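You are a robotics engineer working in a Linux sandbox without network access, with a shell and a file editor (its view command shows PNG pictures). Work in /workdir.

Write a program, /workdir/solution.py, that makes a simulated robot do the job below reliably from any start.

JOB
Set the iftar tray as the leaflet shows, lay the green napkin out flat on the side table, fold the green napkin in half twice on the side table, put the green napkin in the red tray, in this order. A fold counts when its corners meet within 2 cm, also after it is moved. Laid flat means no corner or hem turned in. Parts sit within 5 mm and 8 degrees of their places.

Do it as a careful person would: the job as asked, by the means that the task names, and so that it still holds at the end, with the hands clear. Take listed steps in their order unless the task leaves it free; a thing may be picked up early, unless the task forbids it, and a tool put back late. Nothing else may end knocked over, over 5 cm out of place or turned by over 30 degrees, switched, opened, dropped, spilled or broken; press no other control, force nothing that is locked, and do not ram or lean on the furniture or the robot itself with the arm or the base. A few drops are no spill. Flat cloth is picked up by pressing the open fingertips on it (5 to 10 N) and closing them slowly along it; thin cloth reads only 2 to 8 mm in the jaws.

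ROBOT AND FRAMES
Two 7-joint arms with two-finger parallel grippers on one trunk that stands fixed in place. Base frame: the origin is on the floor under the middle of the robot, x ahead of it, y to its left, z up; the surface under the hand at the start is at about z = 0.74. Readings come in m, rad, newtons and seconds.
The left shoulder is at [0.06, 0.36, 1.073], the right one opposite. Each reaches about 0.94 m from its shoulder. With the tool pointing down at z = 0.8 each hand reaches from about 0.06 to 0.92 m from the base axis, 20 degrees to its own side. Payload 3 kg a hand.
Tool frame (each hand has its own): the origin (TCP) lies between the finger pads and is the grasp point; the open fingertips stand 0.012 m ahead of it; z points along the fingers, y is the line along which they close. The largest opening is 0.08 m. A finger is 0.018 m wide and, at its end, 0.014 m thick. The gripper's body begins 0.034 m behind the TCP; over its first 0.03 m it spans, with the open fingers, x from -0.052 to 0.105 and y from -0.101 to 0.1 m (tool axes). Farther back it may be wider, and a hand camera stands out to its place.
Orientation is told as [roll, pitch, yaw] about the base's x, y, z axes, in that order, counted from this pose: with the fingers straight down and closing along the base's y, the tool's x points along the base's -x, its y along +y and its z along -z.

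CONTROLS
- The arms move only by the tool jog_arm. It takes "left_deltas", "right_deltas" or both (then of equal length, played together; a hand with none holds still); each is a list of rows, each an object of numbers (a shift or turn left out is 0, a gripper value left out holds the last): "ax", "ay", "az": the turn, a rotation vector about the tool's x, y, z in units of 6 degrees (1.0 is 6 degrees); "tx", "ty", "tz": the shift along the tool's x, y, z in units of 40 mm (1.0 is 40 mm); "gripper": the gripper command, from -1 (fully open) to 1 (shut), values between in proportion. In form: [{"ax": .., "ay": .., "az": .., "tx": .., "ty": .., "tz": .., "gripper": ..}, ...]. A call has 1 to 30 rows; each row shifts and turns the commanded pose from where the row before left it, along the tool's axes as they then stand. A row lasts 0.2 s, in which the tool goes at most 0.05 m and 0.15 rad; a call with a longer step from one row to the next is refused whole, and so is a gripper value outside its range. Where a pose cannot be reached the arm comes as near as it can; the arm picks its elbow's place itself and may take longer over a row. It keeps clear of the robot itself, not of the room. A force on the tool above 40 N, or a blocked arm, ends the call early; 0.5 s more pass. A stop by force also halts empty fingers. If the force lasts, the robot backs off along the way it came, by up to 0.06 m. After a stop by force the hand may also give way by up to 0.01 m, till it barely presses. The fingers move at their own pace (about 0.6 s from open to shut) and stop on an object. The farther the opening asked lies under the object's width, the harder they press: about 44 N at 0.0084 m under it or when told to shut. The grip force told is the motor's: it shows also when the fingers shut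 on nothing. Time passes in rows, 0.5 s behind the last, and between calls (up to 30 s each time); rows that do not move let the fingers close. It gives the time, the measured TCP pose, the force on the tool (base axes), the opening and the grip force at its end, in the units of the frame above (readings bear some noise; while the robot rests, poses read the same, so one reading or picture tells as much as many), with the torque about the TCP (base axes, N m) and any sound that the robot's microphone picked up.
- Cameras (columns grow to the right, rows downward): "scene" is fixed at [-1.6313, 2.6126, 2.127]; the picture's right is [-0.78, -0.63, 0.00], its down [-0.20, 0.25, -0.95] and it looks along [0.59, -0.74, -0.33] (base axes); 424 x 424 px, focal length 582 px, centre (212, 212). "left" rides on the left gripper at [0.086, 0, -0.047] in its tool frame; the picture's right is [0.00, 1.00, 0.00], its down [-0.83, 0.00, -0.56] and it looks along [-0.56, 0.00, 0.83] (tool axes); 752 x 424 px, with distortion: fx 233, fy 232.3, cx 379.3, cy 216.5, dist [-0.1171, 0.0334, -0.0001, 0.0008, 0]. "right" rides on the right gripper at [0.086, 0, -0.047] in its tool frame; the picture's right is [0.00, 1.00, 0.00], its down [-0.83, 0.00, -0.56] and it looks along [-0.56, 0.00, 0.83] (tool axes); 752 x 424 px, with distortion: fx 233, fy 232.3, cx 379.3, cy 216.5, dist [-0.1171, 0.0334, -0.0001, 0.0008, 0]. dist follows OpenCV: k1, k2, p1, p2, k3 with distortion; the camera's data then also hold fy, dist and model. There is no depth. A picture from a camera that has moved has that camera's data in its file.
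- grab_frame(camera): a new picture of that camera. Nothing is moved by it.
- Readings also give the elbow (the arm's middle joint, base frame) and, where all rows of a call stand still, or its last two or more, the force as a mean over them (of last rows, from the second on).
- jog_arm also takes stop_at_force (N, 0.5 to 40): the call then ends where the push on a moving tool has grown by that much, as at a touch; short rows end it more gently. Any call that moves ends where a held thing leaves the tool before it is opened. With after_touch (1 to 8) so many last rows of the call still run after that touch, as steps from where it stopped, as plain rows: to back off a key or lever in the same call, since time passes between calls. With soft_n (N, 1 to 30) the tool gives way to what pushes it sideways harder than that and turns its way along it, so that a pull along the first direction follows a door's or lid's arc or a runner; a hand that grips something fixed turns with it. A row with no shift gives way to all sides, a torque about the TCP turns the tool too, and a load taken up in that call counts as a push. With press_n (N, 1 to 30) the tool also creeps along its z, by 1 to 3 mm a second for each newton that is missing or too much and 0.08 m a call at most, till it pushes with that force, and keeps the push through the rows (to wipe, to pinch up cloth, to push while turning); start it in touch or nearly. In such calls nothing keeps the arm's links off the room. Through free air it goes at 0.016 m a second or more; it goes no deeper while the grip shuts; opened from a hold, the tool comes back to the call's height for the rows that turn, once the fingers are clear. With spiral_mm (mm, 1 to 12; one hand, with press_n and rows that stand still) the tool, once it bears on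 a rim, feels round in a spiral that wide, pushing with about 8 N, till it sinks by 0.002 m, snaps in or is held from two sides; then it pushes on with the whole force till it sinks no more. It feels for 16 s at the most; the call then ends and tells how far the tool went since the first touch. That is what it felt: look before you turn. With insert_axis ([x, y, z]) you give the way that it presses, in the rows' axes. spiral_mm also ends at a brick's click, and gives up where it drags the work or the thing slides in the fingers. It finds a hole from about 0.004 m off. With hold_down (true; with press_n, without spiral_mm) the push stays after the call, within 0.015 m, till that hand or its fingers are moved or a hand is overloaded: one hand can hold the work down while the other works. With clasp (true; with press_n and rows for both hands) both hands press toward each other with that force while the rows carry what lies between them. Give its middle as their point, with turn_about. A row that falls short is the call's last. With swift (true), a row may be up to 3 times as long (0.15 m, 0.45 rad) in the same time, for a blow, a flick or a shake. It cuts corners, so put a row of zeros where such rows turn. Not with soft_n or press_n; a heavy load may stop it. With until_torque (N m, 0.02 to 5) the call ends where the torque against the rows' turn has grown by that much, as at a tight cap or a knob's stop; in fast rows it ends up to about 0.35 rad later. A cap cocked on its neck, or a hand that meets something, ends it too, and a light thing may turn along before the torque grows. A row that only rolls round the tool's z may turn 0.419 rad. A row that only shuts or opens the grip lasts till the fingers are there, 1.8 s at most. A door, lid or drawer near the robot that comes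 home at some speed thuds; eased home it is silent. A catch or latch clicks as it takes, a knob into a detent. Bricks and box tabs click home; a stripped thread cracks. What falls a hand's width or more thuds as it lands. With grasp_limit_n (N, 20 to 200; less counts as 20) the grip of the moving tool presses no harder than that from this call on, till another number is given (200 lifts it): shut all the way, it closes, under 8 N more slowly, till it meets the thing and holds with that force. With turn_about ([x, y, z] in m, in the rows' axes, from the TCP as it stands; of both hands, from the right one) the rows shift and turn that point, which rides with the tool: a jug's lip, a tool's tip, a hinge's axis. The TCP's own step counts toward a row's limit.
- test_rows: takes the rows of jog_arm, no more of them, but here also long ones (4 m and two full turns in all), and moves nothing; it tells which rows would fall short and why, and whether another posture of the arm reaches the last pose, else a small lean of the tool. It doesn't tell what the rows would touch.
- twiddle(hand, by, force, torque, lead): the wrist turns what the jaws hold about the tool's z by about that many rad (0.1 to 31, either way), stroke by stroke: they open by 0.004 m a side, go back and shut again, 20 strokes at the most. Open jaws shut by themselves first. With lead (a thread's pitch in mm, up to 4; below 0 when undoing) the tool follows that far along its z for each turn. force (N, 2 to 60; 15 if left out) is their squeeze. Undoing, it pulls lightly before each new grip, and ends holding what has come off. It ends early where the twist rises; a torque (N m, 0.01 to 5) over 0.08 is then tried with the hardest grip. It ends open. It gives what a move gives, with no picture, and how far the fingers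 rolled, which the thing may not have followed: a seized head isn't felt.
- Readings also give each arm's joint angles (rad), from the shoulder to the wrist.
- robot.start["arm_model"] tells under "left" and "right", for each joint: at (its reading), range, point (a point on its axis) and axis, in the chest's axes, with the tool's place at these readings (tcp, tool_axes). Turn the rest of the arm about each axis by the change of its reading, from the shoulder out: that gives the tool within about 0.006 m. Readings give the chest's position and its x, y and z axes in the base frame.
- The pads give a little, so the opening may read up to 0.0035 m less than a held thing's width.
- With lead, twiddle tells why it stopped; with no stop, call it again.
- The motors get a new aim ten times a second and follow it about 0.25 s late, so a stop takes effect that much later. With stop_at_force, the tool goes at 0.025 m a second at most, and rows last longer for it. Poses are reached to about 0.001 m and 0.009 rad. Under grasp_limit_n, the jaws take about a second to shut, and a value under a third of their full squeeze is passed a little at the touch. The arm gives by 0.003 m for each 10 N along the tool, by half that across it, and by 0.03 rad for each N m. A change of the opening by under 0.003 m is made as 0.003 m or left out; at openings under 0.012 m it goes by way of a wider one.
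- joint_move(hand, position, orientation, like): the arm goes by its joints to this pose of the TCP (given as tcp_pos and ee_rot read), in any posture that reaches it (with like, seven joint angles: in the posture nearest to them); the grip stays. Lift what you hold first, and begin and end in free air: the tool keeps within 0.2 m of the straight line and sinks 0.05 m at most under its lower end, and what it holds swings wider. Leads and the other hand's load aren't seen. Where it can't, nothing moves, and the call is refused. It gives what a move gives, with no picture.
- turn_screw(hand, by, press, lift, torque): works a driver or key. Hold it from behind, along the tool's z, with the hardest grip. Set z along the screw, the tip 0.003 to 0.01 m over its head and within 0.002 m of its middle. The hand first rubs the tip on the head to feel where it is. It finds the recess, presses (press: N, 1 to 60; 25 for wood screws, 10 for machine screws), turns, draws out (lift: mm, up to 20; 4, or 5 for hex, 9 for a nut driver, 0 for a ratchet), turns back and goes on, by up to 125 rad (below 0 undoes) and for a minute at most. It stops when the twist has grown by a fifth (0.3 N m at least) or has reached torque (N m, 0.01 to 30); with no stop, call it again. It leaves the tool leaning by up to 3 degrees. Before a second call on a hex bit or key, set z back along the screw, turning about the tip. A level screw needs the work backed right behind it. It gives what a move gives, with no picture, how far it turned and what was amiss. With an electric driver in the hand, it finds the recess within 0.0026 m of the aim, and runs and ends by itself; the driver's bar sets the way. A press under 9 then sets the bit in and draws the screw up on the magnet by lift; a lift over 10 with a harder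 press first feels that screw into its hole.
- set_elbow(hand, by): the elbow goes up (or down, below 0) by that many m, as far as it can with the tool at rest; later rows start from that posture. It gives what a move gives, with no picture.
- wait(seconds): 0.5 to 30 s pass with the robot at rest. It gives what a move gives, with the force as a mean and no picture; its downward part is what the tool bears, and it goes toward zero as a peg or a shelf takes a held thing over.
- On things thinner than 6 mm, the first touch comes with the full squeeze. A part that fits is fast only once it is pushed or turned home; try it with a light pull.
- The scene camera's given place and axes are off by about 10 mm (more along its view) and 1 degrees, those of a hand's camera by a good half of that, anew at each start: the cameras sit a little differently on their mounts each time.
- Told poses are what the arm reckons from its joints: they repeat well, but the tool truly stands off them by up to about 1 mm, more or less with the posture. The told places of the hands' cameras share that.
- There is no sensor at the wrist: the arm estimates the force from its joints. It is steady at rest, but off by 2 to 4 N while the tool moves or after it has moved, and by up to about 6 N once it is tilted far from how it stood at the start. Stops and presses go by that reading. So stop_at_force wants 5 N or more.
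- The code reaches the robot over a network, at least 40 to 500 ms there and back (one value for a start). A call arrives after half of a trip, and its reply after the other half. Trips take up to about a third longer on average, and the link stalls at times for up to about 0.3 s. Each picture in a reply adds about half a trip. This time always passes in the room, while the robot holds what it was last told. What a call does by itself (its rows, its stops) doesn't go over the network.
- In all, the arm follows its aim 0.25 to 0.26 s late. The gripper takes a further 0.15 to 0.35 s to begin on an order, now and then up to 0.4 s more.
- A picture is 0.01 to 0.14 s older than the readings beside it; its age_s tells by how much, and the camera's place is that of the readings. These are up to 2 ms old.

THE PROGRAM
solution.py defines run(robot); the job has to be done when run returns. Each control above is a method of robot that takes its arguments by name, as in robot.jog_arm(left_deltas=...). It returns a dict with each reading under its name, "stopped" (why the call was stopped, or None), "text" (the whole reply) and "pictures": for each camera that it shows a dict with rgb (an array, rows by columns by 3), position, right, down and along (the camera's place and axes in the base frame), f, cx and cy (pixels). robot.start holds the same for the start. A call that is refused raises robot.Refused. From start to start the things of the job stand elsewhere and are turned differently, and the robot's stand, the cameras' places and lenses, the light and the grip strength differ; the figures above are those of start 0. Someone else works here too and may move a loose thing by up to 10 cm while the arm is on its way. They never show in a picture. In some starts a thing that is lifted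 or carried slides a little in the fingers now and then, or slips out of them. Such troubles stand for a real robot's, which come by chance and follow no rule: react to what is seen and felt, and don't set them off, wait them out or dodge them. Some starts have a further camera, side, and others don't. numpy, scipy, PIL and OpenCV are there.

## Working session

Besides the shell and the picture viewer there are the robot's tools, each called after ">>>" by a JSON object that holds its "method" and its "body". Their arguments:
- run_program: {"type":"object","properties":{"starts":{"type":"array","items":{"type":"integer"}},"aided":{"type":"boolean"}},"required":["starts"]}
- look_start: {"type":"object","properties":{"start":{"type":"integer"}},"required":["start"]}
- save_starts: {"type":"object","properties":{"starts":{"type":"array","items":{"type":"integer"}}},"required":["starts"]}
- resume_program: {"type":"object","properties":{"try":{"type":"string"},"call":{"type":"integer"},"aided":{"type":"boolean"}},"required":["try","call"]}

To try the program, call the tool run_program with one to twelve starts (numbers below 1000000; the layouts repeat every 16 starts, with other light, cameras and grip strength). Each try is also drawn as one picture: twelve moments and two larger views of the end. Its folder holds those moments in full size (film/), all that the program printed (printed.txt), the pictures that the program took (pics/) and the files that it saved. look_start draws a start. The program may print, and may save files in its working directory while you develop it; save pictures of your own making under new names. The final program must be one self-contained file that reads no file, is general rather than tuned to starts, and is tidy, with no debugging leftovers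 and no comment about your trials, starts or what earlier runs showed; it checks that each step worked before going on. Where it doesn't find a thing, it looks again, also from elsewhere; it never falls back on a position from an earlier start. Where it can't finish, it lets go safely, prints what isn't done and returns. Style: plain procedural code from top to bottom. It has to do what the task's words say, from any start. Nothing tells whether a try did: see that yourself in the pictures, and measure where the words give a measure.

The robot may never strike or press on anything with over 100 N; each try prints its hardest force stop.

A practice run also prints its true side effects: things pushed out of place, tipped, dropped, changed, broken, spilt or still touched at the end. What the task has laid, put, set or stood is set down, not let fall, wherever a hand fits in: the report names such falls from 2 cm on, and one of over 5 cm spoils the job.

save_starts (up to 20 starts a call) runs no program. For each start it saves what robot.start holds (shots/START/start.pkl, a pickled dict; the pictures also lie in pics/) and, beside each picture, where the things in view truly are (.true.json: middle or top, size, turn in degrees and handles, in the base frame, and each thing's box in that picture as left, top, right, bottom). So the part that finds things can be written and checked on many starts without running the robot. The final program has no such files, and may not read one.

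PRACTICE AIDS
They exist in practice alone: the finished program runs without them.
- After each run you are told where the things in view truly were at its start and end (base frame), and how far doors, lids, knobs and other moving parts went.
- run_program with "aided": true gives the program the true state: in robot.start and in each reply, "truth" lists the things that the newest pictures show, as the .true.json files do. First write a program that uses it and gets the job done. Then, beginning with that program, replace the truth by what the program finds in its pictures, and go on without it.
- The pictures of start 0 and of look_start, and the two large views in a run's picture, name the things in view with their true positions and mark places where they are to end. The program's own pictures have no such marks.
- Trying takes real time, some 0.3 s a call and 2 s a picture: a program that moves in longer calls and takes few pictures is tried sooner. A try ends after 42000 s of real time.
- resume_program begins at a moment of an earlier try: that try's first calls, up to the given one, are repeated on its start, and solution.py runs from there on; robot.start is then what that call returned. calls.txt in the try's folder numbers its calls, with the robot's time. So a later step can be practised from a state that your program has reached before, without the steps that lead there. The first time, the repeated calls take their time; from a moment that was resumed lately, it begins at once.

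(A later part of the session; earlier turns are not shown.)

View /workdir/v/a.png

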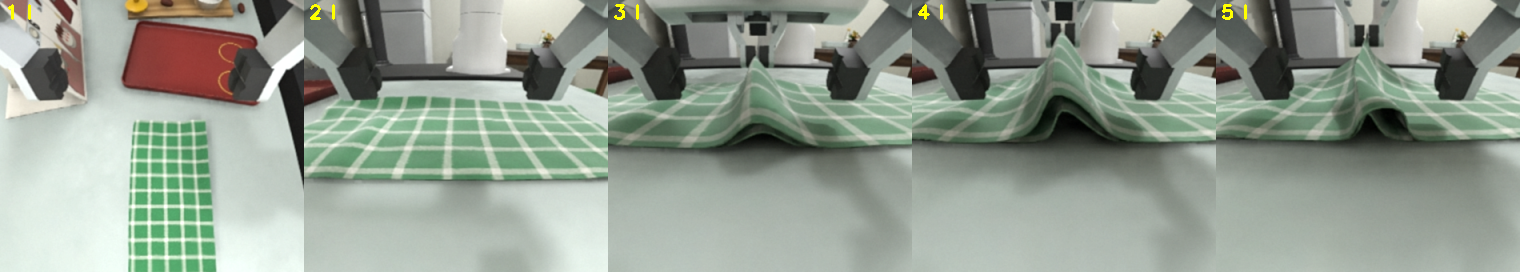

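```bash
cd /workdir && wc -l src/*.py exp/*.py && cat build.sh
```

```text
  164 src/a_motion.py
   91 src/b_camera.py
  118 src/c_tray.py
  207 src/d_room.py
  242 src/e_parts.py
  106 src/h_napkin.py
  120 src/i_air.py
  324 src/j_cloth.py
   84 exp/common.py
    9 exp/e1.py
   41 exp/e10.py
   20 exp/e11.py
   14 exp/e12.py
   16 exp/e13.py
   17 exp/e14.py
   14 exp/e15.py
   23 exp/e16.py
   24 exp/e17.py
   21 exp/e2.py
   18 exp/e3.py
   69 exp/e4.py
   66 exp/e5.py
   10 exp/e6.py
   14 exp/e7.py
   24 exp/e8.py
   12 exp/e9.py
 1868 total
#!/bin/sh
cd /workdir; cat src/*.py exp/common.py exp/$1.py > solution.py; python3 -m py_compile solution.py
```

```bash
cd /workdir && cat src/a_motion.py src/b_camera.py src/c_tray.py
```

```text
import itertools

import cv2
import numpy as np
from scipy import ndimage
from scipy.optimize import least_squares
from scipy.spatial.transform import Rotation

HANDS = ("left", "right")
UP = np.array([0.0, 0.0, 1.0])
TOOL_DOWN = np.diag([-1.0, 1.0, -1.0])
TIP = 0.012           # fingertips ahead of the TCP
MAX_GAP = 0.08
TABLE_Z = 0.74

# What the program knows: the robot, its last readings, and all that it has measured.
S = {}


def require(condition, trouble):
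    """Break off the step in hand unless the condition holds."""
    if not condition:
        raise RuntimeError(trouble)


# ---------------------------------------------------------------- geometry

def unit(v):
    return np.asarray(v, float) / max(np.linalg.norm(v), 1e-12)


def wrap(angle, period=360.0):
    return (angle + period / 2) % period - period / 2


def heading(v):
    return np.degrees(np.arctan2(v[1], v[0]))


def direction(degrees):
    return np.array([np.cos(np.radians(degrees)), np.sin(np.radians(degrees))])


def left_of(way):
    return np.array([-way[1], way[0]])


def at(xy, z):
    return np.array([xy[0], xy[1], z], float)


def turn(axis, degrees):
    return Rotation.from_rotvec(unit(axis) * np.radians(degrees)).as_matrix()


def attitude(yaw, pitch=0.0, roll=0.0):
    """Tool axes. At yaw 0 the camera looks along +x; a positive pitch lifts it."""
    return Rotation.from_euler("xyz", [roll, pitch, yaw], degrees=True).as_matrix() @ TOOL_DOWN


# ---------------------------------------------------------------- moving

def pose(hand):
    reading = S["reading"]
    axes = Rotation.from_euler("xyz", reading[hand + "_ee_rot"]).as_matrix() @ TOOL_DOWN
    return np.array(reading[hand + "_tcp_pos"]), axes


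def gap(hand):
    return S["reading"][hand + "_finger_gap"]


def force(hand):
    return np.array(S["reading"][hand + "_wrist_force"])


def grip_value(opening):
    return float(np.clip(1 - 2 * opening / MAX_GAP, -1, 1))


def jog(rows, **options):
    S["reading"] = S["robot"].jog_arm(**{hand + "_deltas": r for hand, r in rows.items()}, **options)
    return S["reading"]["stopped"]


def angles_of(hand, axes):
    """The tool's yaw, counted within the span of this hand's wrist, and its lean about the base's x and y."""
    hinge = np.cross(-UP, axes[:, 2])
    lean = unit(hinge) * np.degrees(np.arctan2(np.linalg.norm(hinge), -axes[2, 2]))
    yaw = heading(Rotation.from_rotvec(-lean, degrees=True).apply(-axes[:, 0]))
    middle = np.interp(np.linalg.norm(lean), [45, 90], [70, 15]) * (1 if hand == "right" else -1)
    return np.array([middle + wrap(yaw - middle), lean[0], lean[1]])


def axes_of(angles):
    return Rotation.from_rotvec([angles[1], angles[2], 0], degrees=True).as_matrix() @ attitude(angles[0])


def row_between(a, b):
    shift = a[1].T @ (b[0] - a[0]) / 0.04
    twist = Rotation.from_matrix(a[1].T @ b[1]).as_rotvec(degrees=True) / 6
    return dict(zip(("tx", "ty", "tz", "ax", "ay", "az"), map(float, (*shift, *twist))))


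def rows_along(paths, step, swing=7.5):
    """Rows that lead each hand through its poses, the hands keeping pace."""
    last = {hand: pose(hand) for hand in paths}
    rows = {hand: [] for hand in paths}
    for goals in zip(*paths.values()):
        legs = {hand: (last[hand][0], np.asarray(goal[0]) - last[hand][0], angles_of(hand, last[hand][1]),
                       angles_of(hand, goal[1]) - angles_of(hand, last[hand][1]))
                for hand, goal in zip(paths, goals)}
        count = max(max(np.linalg.norm(leg[1]) / step, (abs(leg[3][0]) + np.hypot(*leg[3][1:])) / swing) for leg in legs.values())
        count = max(1, int(np.ceil(count)))
        for hand, (place, shift, angles, change) in legs.items():
            for part in np.arange(1, count + 1) / count:
                here = place + part * shift, axes_of(angles + part * change)
                rows[hand].append(row_between(last[hand], here))
                last[hand] = here
    return rows


def over_table(place, axes):
    """Whether fingertips, hand, camera and wrist all stay over the table in this pose."""
    hand = np.array([[0, 0, TIP - 0.002], [0.105, 0, -0.034], [-0.052, 0, -0.034], [0, 0.102, -0.034], [0, -0.102, -0.034]])
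    return min((hand @ axes[2]).min(), -0.21 * axes[2, 2] - 0.11) + place[2] > TABLE_Z


def feasible(paths):
    """Whether the hands stay over the table on these paths, and the arms reach all of them."""
    if not all(over_table(*goal) for path in paths.values() for goal in path):
        return False
    for coarseness in itertools.count(1):
        rows = rows_along(paths, 0.045 * coarseness, 7.5 * coarseness)
        if len(next(iter(rows.values()))) <= 30:
            return "every row is in reach" in S["robot"].test_rows(**{hand + "_deltas": r for hand, r in rows.items()})["text"]


def follow(paths, step=0.045, opening=None, **options):
    """Lead each hand through the poses in paths[hand], and check that it got to the last."""
    rows = rows_along(paths, step)
    count = len(next(iter(rows.values())))
    require(feasible(paths), "a pose is out of reach")
    if opening is not None:
        for r in rows.values():
            r[0]["gripper"] = grip_value(opening)
    for first in range(0, count, 30):
        stopped = jog({hand: r[first:first + 30] for hand, r in rows.items()}, **options)
        require(not stopped, f"a move was stopped ({stopped})")
    require(all(np.linalg.norm(pose(hand)[0] - path[-1][0]) < 0.012 for hand, path in paths.items()), "a move fell short")


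def follow_together(steps, **options):
    """The same for a list of steps, each with a pose for every hand that moves."""
    follow({hand: [poses[hand] for poses in steps] for hand in steps[0]}, **options)


def move(hand, place, axes=None, **options):
    follow({hand: [(np.asarray(place, float), pose(hand)[1] if axes is None else axes)]}, **options)


def set_fingers(hand, opening, **options):
    jog({hand: [{"gripper": grip_value(opening)}]}, **options)
    return gap(hand)


# ---------------------------------------------------------------- cameras

# A hand's camera in its tool frame, as built; the true mount is measured at each start.
CAMERA_PLACE = np.array([0.086, 0.0, -0.047])
CAMERA_AXES = np.array([[0.0, 1.0, 0.0], [-0.827, 0.0, -0.5622], [-0.5622, 0.0, 0.827]]).T


def look(hand):
    """A new picture of this hand's camera, with the pose and opening that the hand had."""
    picture = S["robot"].grab_frame(camera=hand)["pictures"][hand]
    return dict(picture, hand=hand, tool=pose(hand), gap=gap(hand))


def camera_pose(view):
    """Place and axes (right, down, along) of a view's camera, with its mount corrected."""
    mount = S["mount"][view["hand"]]
    place, axes = view["tool"]
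    return place + axes @ (CAMERA_PLACE + CAMERA_AXES @ mount[:3]), axes @ CAMERA_AXES @ cv2.Rodrigues(mount[3:])[0]


def project(view, points):
    """Pixels of base-frame points; those that the lens cannot see land far outside the picture."""
    place, axes = camera_pose(view)
    local = (np.asarray(points) - place) @ axes
    depth = np.maximum(local[..., 2], 1e-6)
    x, y = np.clip(local[..., 0] / depth, -3, 3), np.clip(local[..., 1] / depth, -3, 3)
    k1, k2, p1, p2, k3 = view["dist"]
    r2 = x * x + y * y
    radial = 1 + r2 * (k1 + r2 * (k2 + r2 * k3))
    return np.stack([view["f"] * (x * radial + 2 * p1 * x * y + p2 * (r2 + 2 * x * x)) + view["cx"] - 0.5,
                     view["fy"] * (y * radial + 2 * p2 * x * y + p1 * (r2 + 2 * y * y)) + view["cy"] - 0.5], -1)


def rays(view, pixels):
    """The camera's place and the unit directions in which it sees the pixels."""
    place, axes = camera_pose(view)
    lens = np.array([[view["f"], 0, view["cx"] - 0.5], [0, view["fy"], view["cy"] - 0.5], [0, 0, 1]])
    flat = cv2.undistortPointsIter(np.array(pixels, float).reshape(-1, 1, 2), lens, np.array(view["dist"], float),
                                   None, None, (cv2.TERM_CRITERIA_COUNT, 25, 0))[:, 0]
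    ways = np.column_stack([flat, np.ones(len(flat))]) @ axes.T
    return place, ways / np.linalg.norm(ways, axis=1, keepdims=True)


def on_plane(view, pixels, z):
    place, ways = rays(view, pixels)
    return place[:2] + ways[:, :2] * ((z - place[2]) / np.minimum(ways[:, 2], -1e-3))[:, None]


def sample(image, pixels):
    pixels = np.asarray(pixels, np.float32)
    return cv2.remap(image, pixels[..., 0], pixels[..., 1], cv2.INTER_LINEAR)


def box_corners(xs, ys, zs):
    return np.array([[x, y, z] for x in xs for y in ys for z in zs])


def clear_pixels(view):
    """1 where the picture shows the room, 0 where the hand's own fingers and body may hide it."""
    if "clear" not in view:
        clear = np.zeros(view["rgb"].shape[:2], np.uint8)
        clear[2:-2, 2:-2] = 1
        place, axes = view["tool"]
        half = view["gap"] / 2
        parts = [box_corners([0.0, 0.035], np.linspace(-0.1, 0.1, 9), [-0.032, -0.06])]
        for side in (-1, 1):
            pad = box_corners([-0.011, 0.011], side * (half + np.array([-0.003, 0.017])), [-0.012, 0.014])
            root = box_corners([-0.013, 0.013], side * (half + np.array([-0.003, 0.031])), [-0.03, -0.06])
            parts += [pad, np.vstack([pad[::2], root])]
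        for part in parts:
            cv2.fillConvexPoly(clear, cv2.convexHull(project(view, place + part @ axes.T).astype(np.int32)), 0)
        view["clear"] = clear
    return view["clear"]


def plan_grid(low, high, cell):
    """The xy of every cell of a plan; rows run along x, columns along y."""
    return np.stack(np.meshgrid(np.arange(low[0], high[0], cell), np.arange(low[1], high[1], cell), indexing="ij"), -1)


def raised(xy, z):
    xy = np.asarray(xy, float)
    return np.concatenate([xy, np.full(xy.shape[:-1] + (1,), z)], -1)


def plan_of(view, grid, z):
    """The view as seen from straight above at height z, and where it is valid."""
    pixels = project(view, raised(grid, z))
    return sample(view["rgb"], pixels).astype(np.float32), sample(clear_pixels(view), pixels) > 0


# ---------------------------------------------------------------- the tray and its two rings

TRAY_Z = 0.744
RING_RADIUS = 0.0338
# Places on the tray as the leaflet shows it from above: x to the right, y toward the rings.
BOWL_RING = np.array([-0.046, 0.096])
GLASS_RING = np.array([0.052, 0.096])
FREE_END = np.array([0.0, -0.055])
TRAY_HALF = np.array([0.11, 0.16])


def is_red(rgb):
    r, g, b = np.moveaxis(rgb.astype(np.float32), -1, 0)
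    return (r > 1.22 * g + 4) & (g - b < 0.36 * (r - g) + 0.12 * g)


def yellowness(view):
    if "yellowness" not in view:
        rgb = view["rgb"].astype(np.float32)
        view["yellowness"] = rgb[..., 1] - rgb[..., 2]
    return view["yellowness"]


def circle(count):
    return direction(np.arange(count) * 360.0 / count).T


def ring_kernel(radius, width, cell):
    """Answers to a thin bright circle, and not to the edge of a disc."""
    reach = int((radius + 4 * width) / cell)
    off = (np.hypot(*np.mgrid[-reach:reach + 1, -reach:reach + 1]) * cell - radius) / width
    kernel = (1 - off ** 2) * np.exp(-off ** 2 / 2)
    return ((kernel - kernel.mean()) / np.abs(kernel).sum()).astype(np.float32)


def peaks(score, count, spacing):
    """The cells of the highest local maxima, best first."""
    cells = np.argwhere((score == ndimage.maximum_filter(score, spacing)) & (score > 0))
    return [tuple(c) for c in cells[np.argsort(-score[tuple(cells.T)])[:count]]]


def ring_pixels(view, centre, reach=0.007):
    """Pixels on the middle line of the printed ring near centre."""
    radii = RING_RADIUS + np.arange(-reach - 0.003, reach + 0.00301, 0.00025)
    spokes = circle(72)
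    pixels = project(view, raised(centre + spokes[:, None] * radii[None, :, None], TRAY_Z))
    ridge = -ndimage.gaussian_filter1d(sample(yellowness(view), pixels), 5, axis=1, order=2, mode="nearest") * 25
    top = ridge[:, 12:-12].argmax(1) + 12
    rows = np.arange(len(spokes))
    colours = sample(view["rgb"], pixels).astype(np.float32)
    good = is_red(colours[:, :6].mean(1)) & is_red(colours[:, -6:].mean(1)) & sample(clear_pixels(view), pixels).all(1)
    good &= ridge[rows, top] > max(3.0, 0.4 * np.percentile(ridge[rows, top], 75))
    return pixels[rows, top][good]


def fit_circle(points, start, radius):
    return least_squares(lambda c: np.linalg.norm(points - c, axis=1) - radius, start, loss="soft_l1", f_scale=0.001).x


def rings_in(view):
    """Centres of the printed rings that the view shows, and the red cells around them."""
    middle = camera_pose(view)[0][:2]
    grid = plan_grid(middle - 0.55, middle + 0.55, 0.002)
    rgb, valid = plan_of(view, grid, TRAY_Z)
    red = is_red(cv2.blur(rgb, (3, 3))) & valid
    score = cv2.filter2D((rgb[..., 1] - rgb[..., 2]) * valid, -1, ring_kernel(RING_RADIUS, 0.003, 0.002))
    score *= cv2.blur(red.astype(np.float32), (17, 17)) > 0.6
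    rings = []
    for cell in peaks(score, 4, 25):
        pixels = ring_pixels(view, grid[cell])
        if len(pixels) >= 36:
            rings.append(fit_circle(on_plane(view, pixels, TRAY_Z), grid[cell], RING_RADIUS))
    return rings, grid[red]


def placed(frame, points):
    """Base xy of points given in a frame (x, y, heading of its first axis)."""
    return frame[:2] + np.asarray(points) @ np.array([direction(frame[2]), direction(frame[2] + 90)])


def within(frame, points):
    return (np.asarray(points) - frame[:2]) @ np.array([direction(frame[2]), direction(frame[2] + 90)]).T


def tray_from_rings(view):
    """The frame of the empty tray, or None if the view does not show both rings."""
    rings, red = rings_in(view)
    best, most = None, 3000
    for bowl in rings:
        for glass in rings:
            if abs(np.linalg.norm(glass - bowl) - (GLASS_RING - BOWL_RING)[0]) < 0.012:
                frame = np.array([0.0, 0.0, heading(glass - bowl)])
                frame[:2] = (bowl + glass) / 2 - placed(frame, (BOWL_RING + GLASS_RING) / 2)
                inside = (np.abs(within(frame, red)) < TRAY_HALF).all(1).sum()
                if inside > most:
                    best, most = frame, inside
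    return best


def fit_mount(hand, views, tray):
    """Fit the camera's mount and the tray's frame to the rings in the views. Gives the frame and the misfit."""
    seen = []
    for view in views:
        for centre in rings_in(view)[0]:
            ring = min((BOWL_RING, GLASS_RING), key=lambda r: np.linalg.norm(placed(tray, r) - centre))
            seen.append((view, ring, ring_pixels(view, centre)))
    if len(seen) < 6:
        return tray, np.inf

    def misfit(x):
        S["mount"][hand] = x[:6].copy()
        radii = [np.linalg.norm(on_plane(view, pixels, TRAY_Z) - placed(x[6:], ring), axis=1) for view, ring, pixels in seen]
        return np.concatenate([np.concatenate(radii) - RING_RADIUS, np.repeat(0.01 * x[:6], 25)])

    fit = least_squares(misfit, np.r_[S["mount"][hand], tray], loss="soft_l1", f_scale=0.0005, x_scale=[0.01] * 8 + [1])
    return fit.x[6:], float(np.sqrt(np.mean(misfit(fit.x) ** 2)))
```

```bash
cd /workdir && cat src/d_room.py
```

```text
# ---------------------------------------------------------------- the leaflet, and room for the hands

LEAFLET_LEAN = np.radians(28)
# The red patches in the leaflet's lower row of panels: across the sheet, and up along it.
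LEAFLET_PATCHES = ([(0.116, 0.019), (0.187, 0.019), (0.187, 0.122), (0.116, 0.122)],
                   [(0.028, 0.112), (0.096, 0.104), (0.073, 0.035), (0.006, 0.045)],
                   [(-0.198, 0.014), (-0.078, 0.014), (-0.078, 0.06), (-0.19, 0.06)],
                   [(-0.078, 0.014), (0.0, 0.014), (0.0, 0.03), (-0.078, 0.03)])
SHOULDER = {"left": np.array([0.06, 0.36, 1.073]), "right": np.array([0.06, -0.36, 1.073])}


def on_leaflet(frame, grid):
    """Base points of sheet points (up, across); the frame lies in the middle of the sheet's foot."""
    xy = placed(frame, np.stack([grid[..., 1], grid[..., 0] * np.sin(LEAFLET_LEAN)], -1))
    return np.concatenate([xy, TABLE_Z + grid[..., :1] * np.cos(LEAFLET_LEAN)], -1)


def find_leaflet(view):
    """The leaflet's frame and how well it matches the view (1 at best)."""
    cell = 0.005
    model = np.zeros((27, 85), np.float32)
    for patch in LEAFLET_PATCHES:
        cv2.fillPoly(model, [np.round((np.array(patch) + [0.21, 0]) / cell).astype(np.int32)], 1)
    rgb = cv2.blur(view["rgb"], (3, 3)).astype(np.float32)
    red = np.where(clear_pixels(view), is_red(rgb) & (rgb[..., 0] > 1.3 * rgb[..., 1]), 0.4).astype(np.float32)
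    grid = plan_grid([0, -0.65], [0.134, 0.65], cell)
    best, best_match = None, -1.0
    for x in np.arange(0.52, 0.96, 0.008):
        for yaw in np.arange(-123.0, -56.0, 3.0):
            frame = np.array([x, view["position"][1], yaw])
            match = cv2.matchTemplate(sample(red, project(view, on_leaflet(frame, grid))), model, cv2.TM_CCOEFF_NORMED)[0]
            if match.max() > best_match:
                best, best_match = np.r_[placed(frame, [grid[0, match.argmax() + 42, 1], 0]), yaw], match.max()
    return best, best_match


def note_leaflet(frame):
    sheet = on_leaflet(frame, plan_grid([0, -0.215], [0.305, 0.216], 0.01)).reshape(-1, 3)
    stand = raised(placed(frame, plan_grid([-0.215, 0], [0.216, 0.2], 0.01).reshape(-1, 2)), TABLE_Z + 0.003)
    S["leaflet"] = frame
    S["obstacles"]["leaflet"] = np.vstack([sheet, stand])


def note_tray(frame):
    cells = plan_grid(-TRAY_HALF, TRAY_HALF + 0.001, 0.005).reshape(-1, 2)
    rim = cells[(np.abs(cells) > TRAY_HALF - 0.006).any(1)]
    S["tray"] = frame
    S["obstacles"]["tray"] = raised(placed(frame, rim), TABLE_Z + 0.016)


def hand_boxes(opening):
    """The hand as boxes (low corner, high corner) in its tool frame; the fingers come first."""
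    half = opening / 2
    return np.array([[[-0.009, half, -0.01], [0.009, half + 0.014, TIP]],
                     [[-0.009, -half - 0.014, -0.01], [0.009, -half, TIP]],
                     [[-0.011, half + 0.003, -0.034], [0.011, half + 0.026, -0.01]],
                     [[-0.011, -half - 0.026, -0.034], [0.011, -half - 0.003, -0.01]],
                     [[-0.026, -0.103, -0.11], [0.026, 0.103, -0.034]],
                     [[-0.052, -0.02, -0.11], [-0.026, 0.02, -0.034]],
                     [[0.026, -0.025, -0.1], [0.106, 0.025, -0.034]],
                     [[-0.055, -0.06, -0.3], [0.06, 0.06, -0.09]]])


def clearance(place, axes, opening=MAX_GAP, ignore=()):
    """The least distance of the hand in this pose from the known things, the wall and, fingers aside, the table."""
    boxes = hand_boxes(opening)
    body = place + np.vstack([box_corners(*box.T) for box in boxes[4:]]) @ axes.T
    least = min(0.1, body[:, 2].min() - TABLE_Z, body[:, 1].min() - S["wall"])
    for name, points in S["obstacles"].items():
        near = points[np.abs(points - place).max(1) < 0.33]
        if name not in ignore and len(near):
            local = ((near - place) @ axes)[:, None]
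            outside = np.maximum(boxes[:, 0] - local, local - boxes[:, 1])
            least = min(least, (np.linalg.norm(np.maximum(outside, 0), axis=2) + np.minimum(outside.max(2), 0)).min())
    return least


def reach_margin(hand, place, axes):
    """How far the pose lies inside the arm's reach, in metres; below 0 it is out of reach."""
    arm = place - 0.207 * axes[:, 2] - SHOULDER[hand]
    outward = unit(at(arm, 0) - axes[:, 2] * (at(arm, 0) @ axes[:, 2]))
    length = np.linalg.norm(arm - 0.088 * outward)
    twist = np.degrees(np.arctan2(-outward @ axes[:, 1], -outward @ axes[:, 0]))
    twist = wrap(twist - (45 if hand == "right" else -45))
    return min(0.705 - length, length - 0.2, (148 - abs(twist)) * 0.003)


def in_reach(hand, place, axes):
    """The pose at place, leaned toward or away from the shoulder as little as the arm needs."""
    place = np.asarray(place, float)
    hinge = np.cross(place - SHOULDER[hand], UP)
    leaned = (turn(hinge, lean) @ axes for lean in sorted(range(-45, 46, 3), key=abs))
    return place, next((a for a in leaned if reach_margin(hand, place, a) > 0), axes)


def viewing_pose(target, yaw, pitch, distance):
    """The pose in which the camera sees target from that distance, well clear of the fingers."""
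    axes = attitude(yaw, pitch)
    sight = axes @ np.array([-np.sin(np.radians(42)), 0, np.cos(np.radians(42))])
    return target - distance * sight - axes @ CAMERA_PLACE, axes


def way_is_clear(hand, start, goal, opening=MAX_GAP, ignore=(), margin=0.012):
    first, last = angles_of(hand, start[1]), angles_of(hand, goal[1])
    count = int(max(np.linalg.norm(goal[0] - start[0]) / 0.02, np.abs(last - first).sum() / 10)) + 2
    return all(clearance(start[0] + part * (goal[0] - start[0]), axes_of(first + part * (last - first)), opening, ignore) > margin
               for part in np.linspace(0, 1, count)[1:-1])


def route(hand, goal, lowest=0.0, opening=MAX_GAP, ignore=()):
    """Poses that lead to goal: up as far as is needed, across, and down."""
    start = pose(hand)
    for back in (0.0, 0.08):
        for z in np.arange(max(lowest, min(start[0][2], goal[0][2])), 1.06, 0.02):
            path = [(at(p, max(z, p[2])), axes) for p, axes in (start, goal)]
            if back:
                path[1:1] = [(p - [back if p[0] > 0.45 else 0, 0, 0], axes) for p, axes in path]
            if all(way_is_clear(hand, a, b, opening, ignore) for a, b in zip(path, path[1:])):
                return path + [goal]
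    return [(at(p, max(1.06, p[2])), axes) for p, axes in (start, goal)] + [goal]


def look_at(hand, target, yaw, pitch=25.0, distance=0.24):
    """A view of target from about the asked side, or None if the hand finds no room for it."""
    for more_yaw in (0, 20, -20, 45, -45):
        for more_pitch, farther in ((0, 0), (0, 0.04), (-15, 0.02), (-15, 0.07), (-30, 0.05), (-30, 0.12), (-40, 0.16)):
            goal = viewing_pose(target, yaw + more_yaw, max(pitch + more_pitch, -20), distance + farther)
            if reach_margin(hand, *goal) > 0 and clearance(*goal) > 0.025:
                path = {hand: route(hand, goal)}
                if feasible(path):
                    follow(path, opening=MAX_GAP)
                    return look(hand)
    return None


def bearing(hand, xy):
    return heading(np.asarray(xy)[:2] - SHOULDER[hand][:2])


def swing_to(hand, place, axes):
    """Go to a pose in free air by the joints, ending with the elbow upright."""
    swing, twist = np.radians([bearing(hand, place - 0.2 * axes[:, 2]), angles_of(hand, axes)[0]])
    S["reading"] = S["robot"].joint_move(
        hand=hand, position=place.tolist(), orientation=Rotation.from_matrix(axes @ TOOL_DOWN).as_euler("xyz").tolist(),
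        like=[-swing, 0.0, 0.0, 2.2, 0.0, 1.0, twist - swing])
    require(not S["reading"]["stopped"], "a move by the joints was stopped")


def straighten(hand):
    """Stand the elbow of an empty, raised hand upright again, where it keeps off the wall and the other arm."""
    joints = S["reading"][hand + "_joint angles"]
    if pose(hand)[0][2] > 0.95 and (abs(joints[2]) > 0.5 or abs(joints[4]) > 1.5):
        swing_to(hand, *pose(hand))


def travel(hand, goal, lowest=0.0, opening=MAX_GAP):
    """Take the empty hand to goal."""
    straighten(hand)
    follow({hand: route(hand, goal, lowest, opening)}, opening=opening)


def park(hand):
    """Take the empty hand out of the other's way."""
    y, yaw = (0.62, -45) if hand == "left" else (min(-0.38, S["tray"][1] - 0.36), 30)
    goal = np.array([0.42, y, 1.05]), attitude(yaw)
    if np.linalg.norm(pose(hand)[0] - goal[0]) > 0.02:
        try:
            move(hand, *in_reach(hand, at(pose(hand)[0], max(pose(hand)[0][2], 0.98)), pose(hand)[1]))
            travel(hand, goal, 1.0)
        except RuntimeError:
            require(pose(hand)[0][2] > 0.86, f"the {hand} arm is stuck")
            swing_to(hand, *goal)
    straighten(hand)


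def calibrate(hand):
    """Look at the two rings from several sides and fit the camera's mount to them."""
    side = 1 if hand == "right" else -1
    target = at(placed(S["tray"], (BOWL_RING + GLASS_RING) / 2), TRAY_Z)
    views = [look_at(hand, target, bearing(hand, target) + side * yaw, pitch, distance)
             for yaw, pitch, distance in ((-50, 28, 0.25), (0, -5, 0.3), (55, 30, 0.34), (115, 20, 0.25))]
    frame, misfit = fit_mount(hand, [view for view in views if view], S["tray"])
    return frame if misfit < 0.0007 else None


def find_tray(hand):
    """Find the empty tray from above, looking from further places if need be."""
    y = S["tray"][1] if "tray" in S else pose(hand)[0][1] + 0.05
    for x, aside in ((0.5, 0.0), (0.58, 0.1), (0.45, -0.1), (0.5, 0.2)):
        move(hand, [x, y + aside, 1.05], attitude(0, 20), opening=MAX_GAP)
        frame = tray_from_rings(look(hand))
        if frame is not None:
            note_tray(frame)
            return True
    return False


def locate_leaflet(hand):
    for aside in (0.0, 0.12, -0.12):
        move(hand, [0.53, S["tray"][1] + aside, 1.05], attitude(0, -12))
        frame, match = find_leaflet(look(hand))
        if match > 0.55:
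            note_leaflet(frame)
            return True
    return False
```

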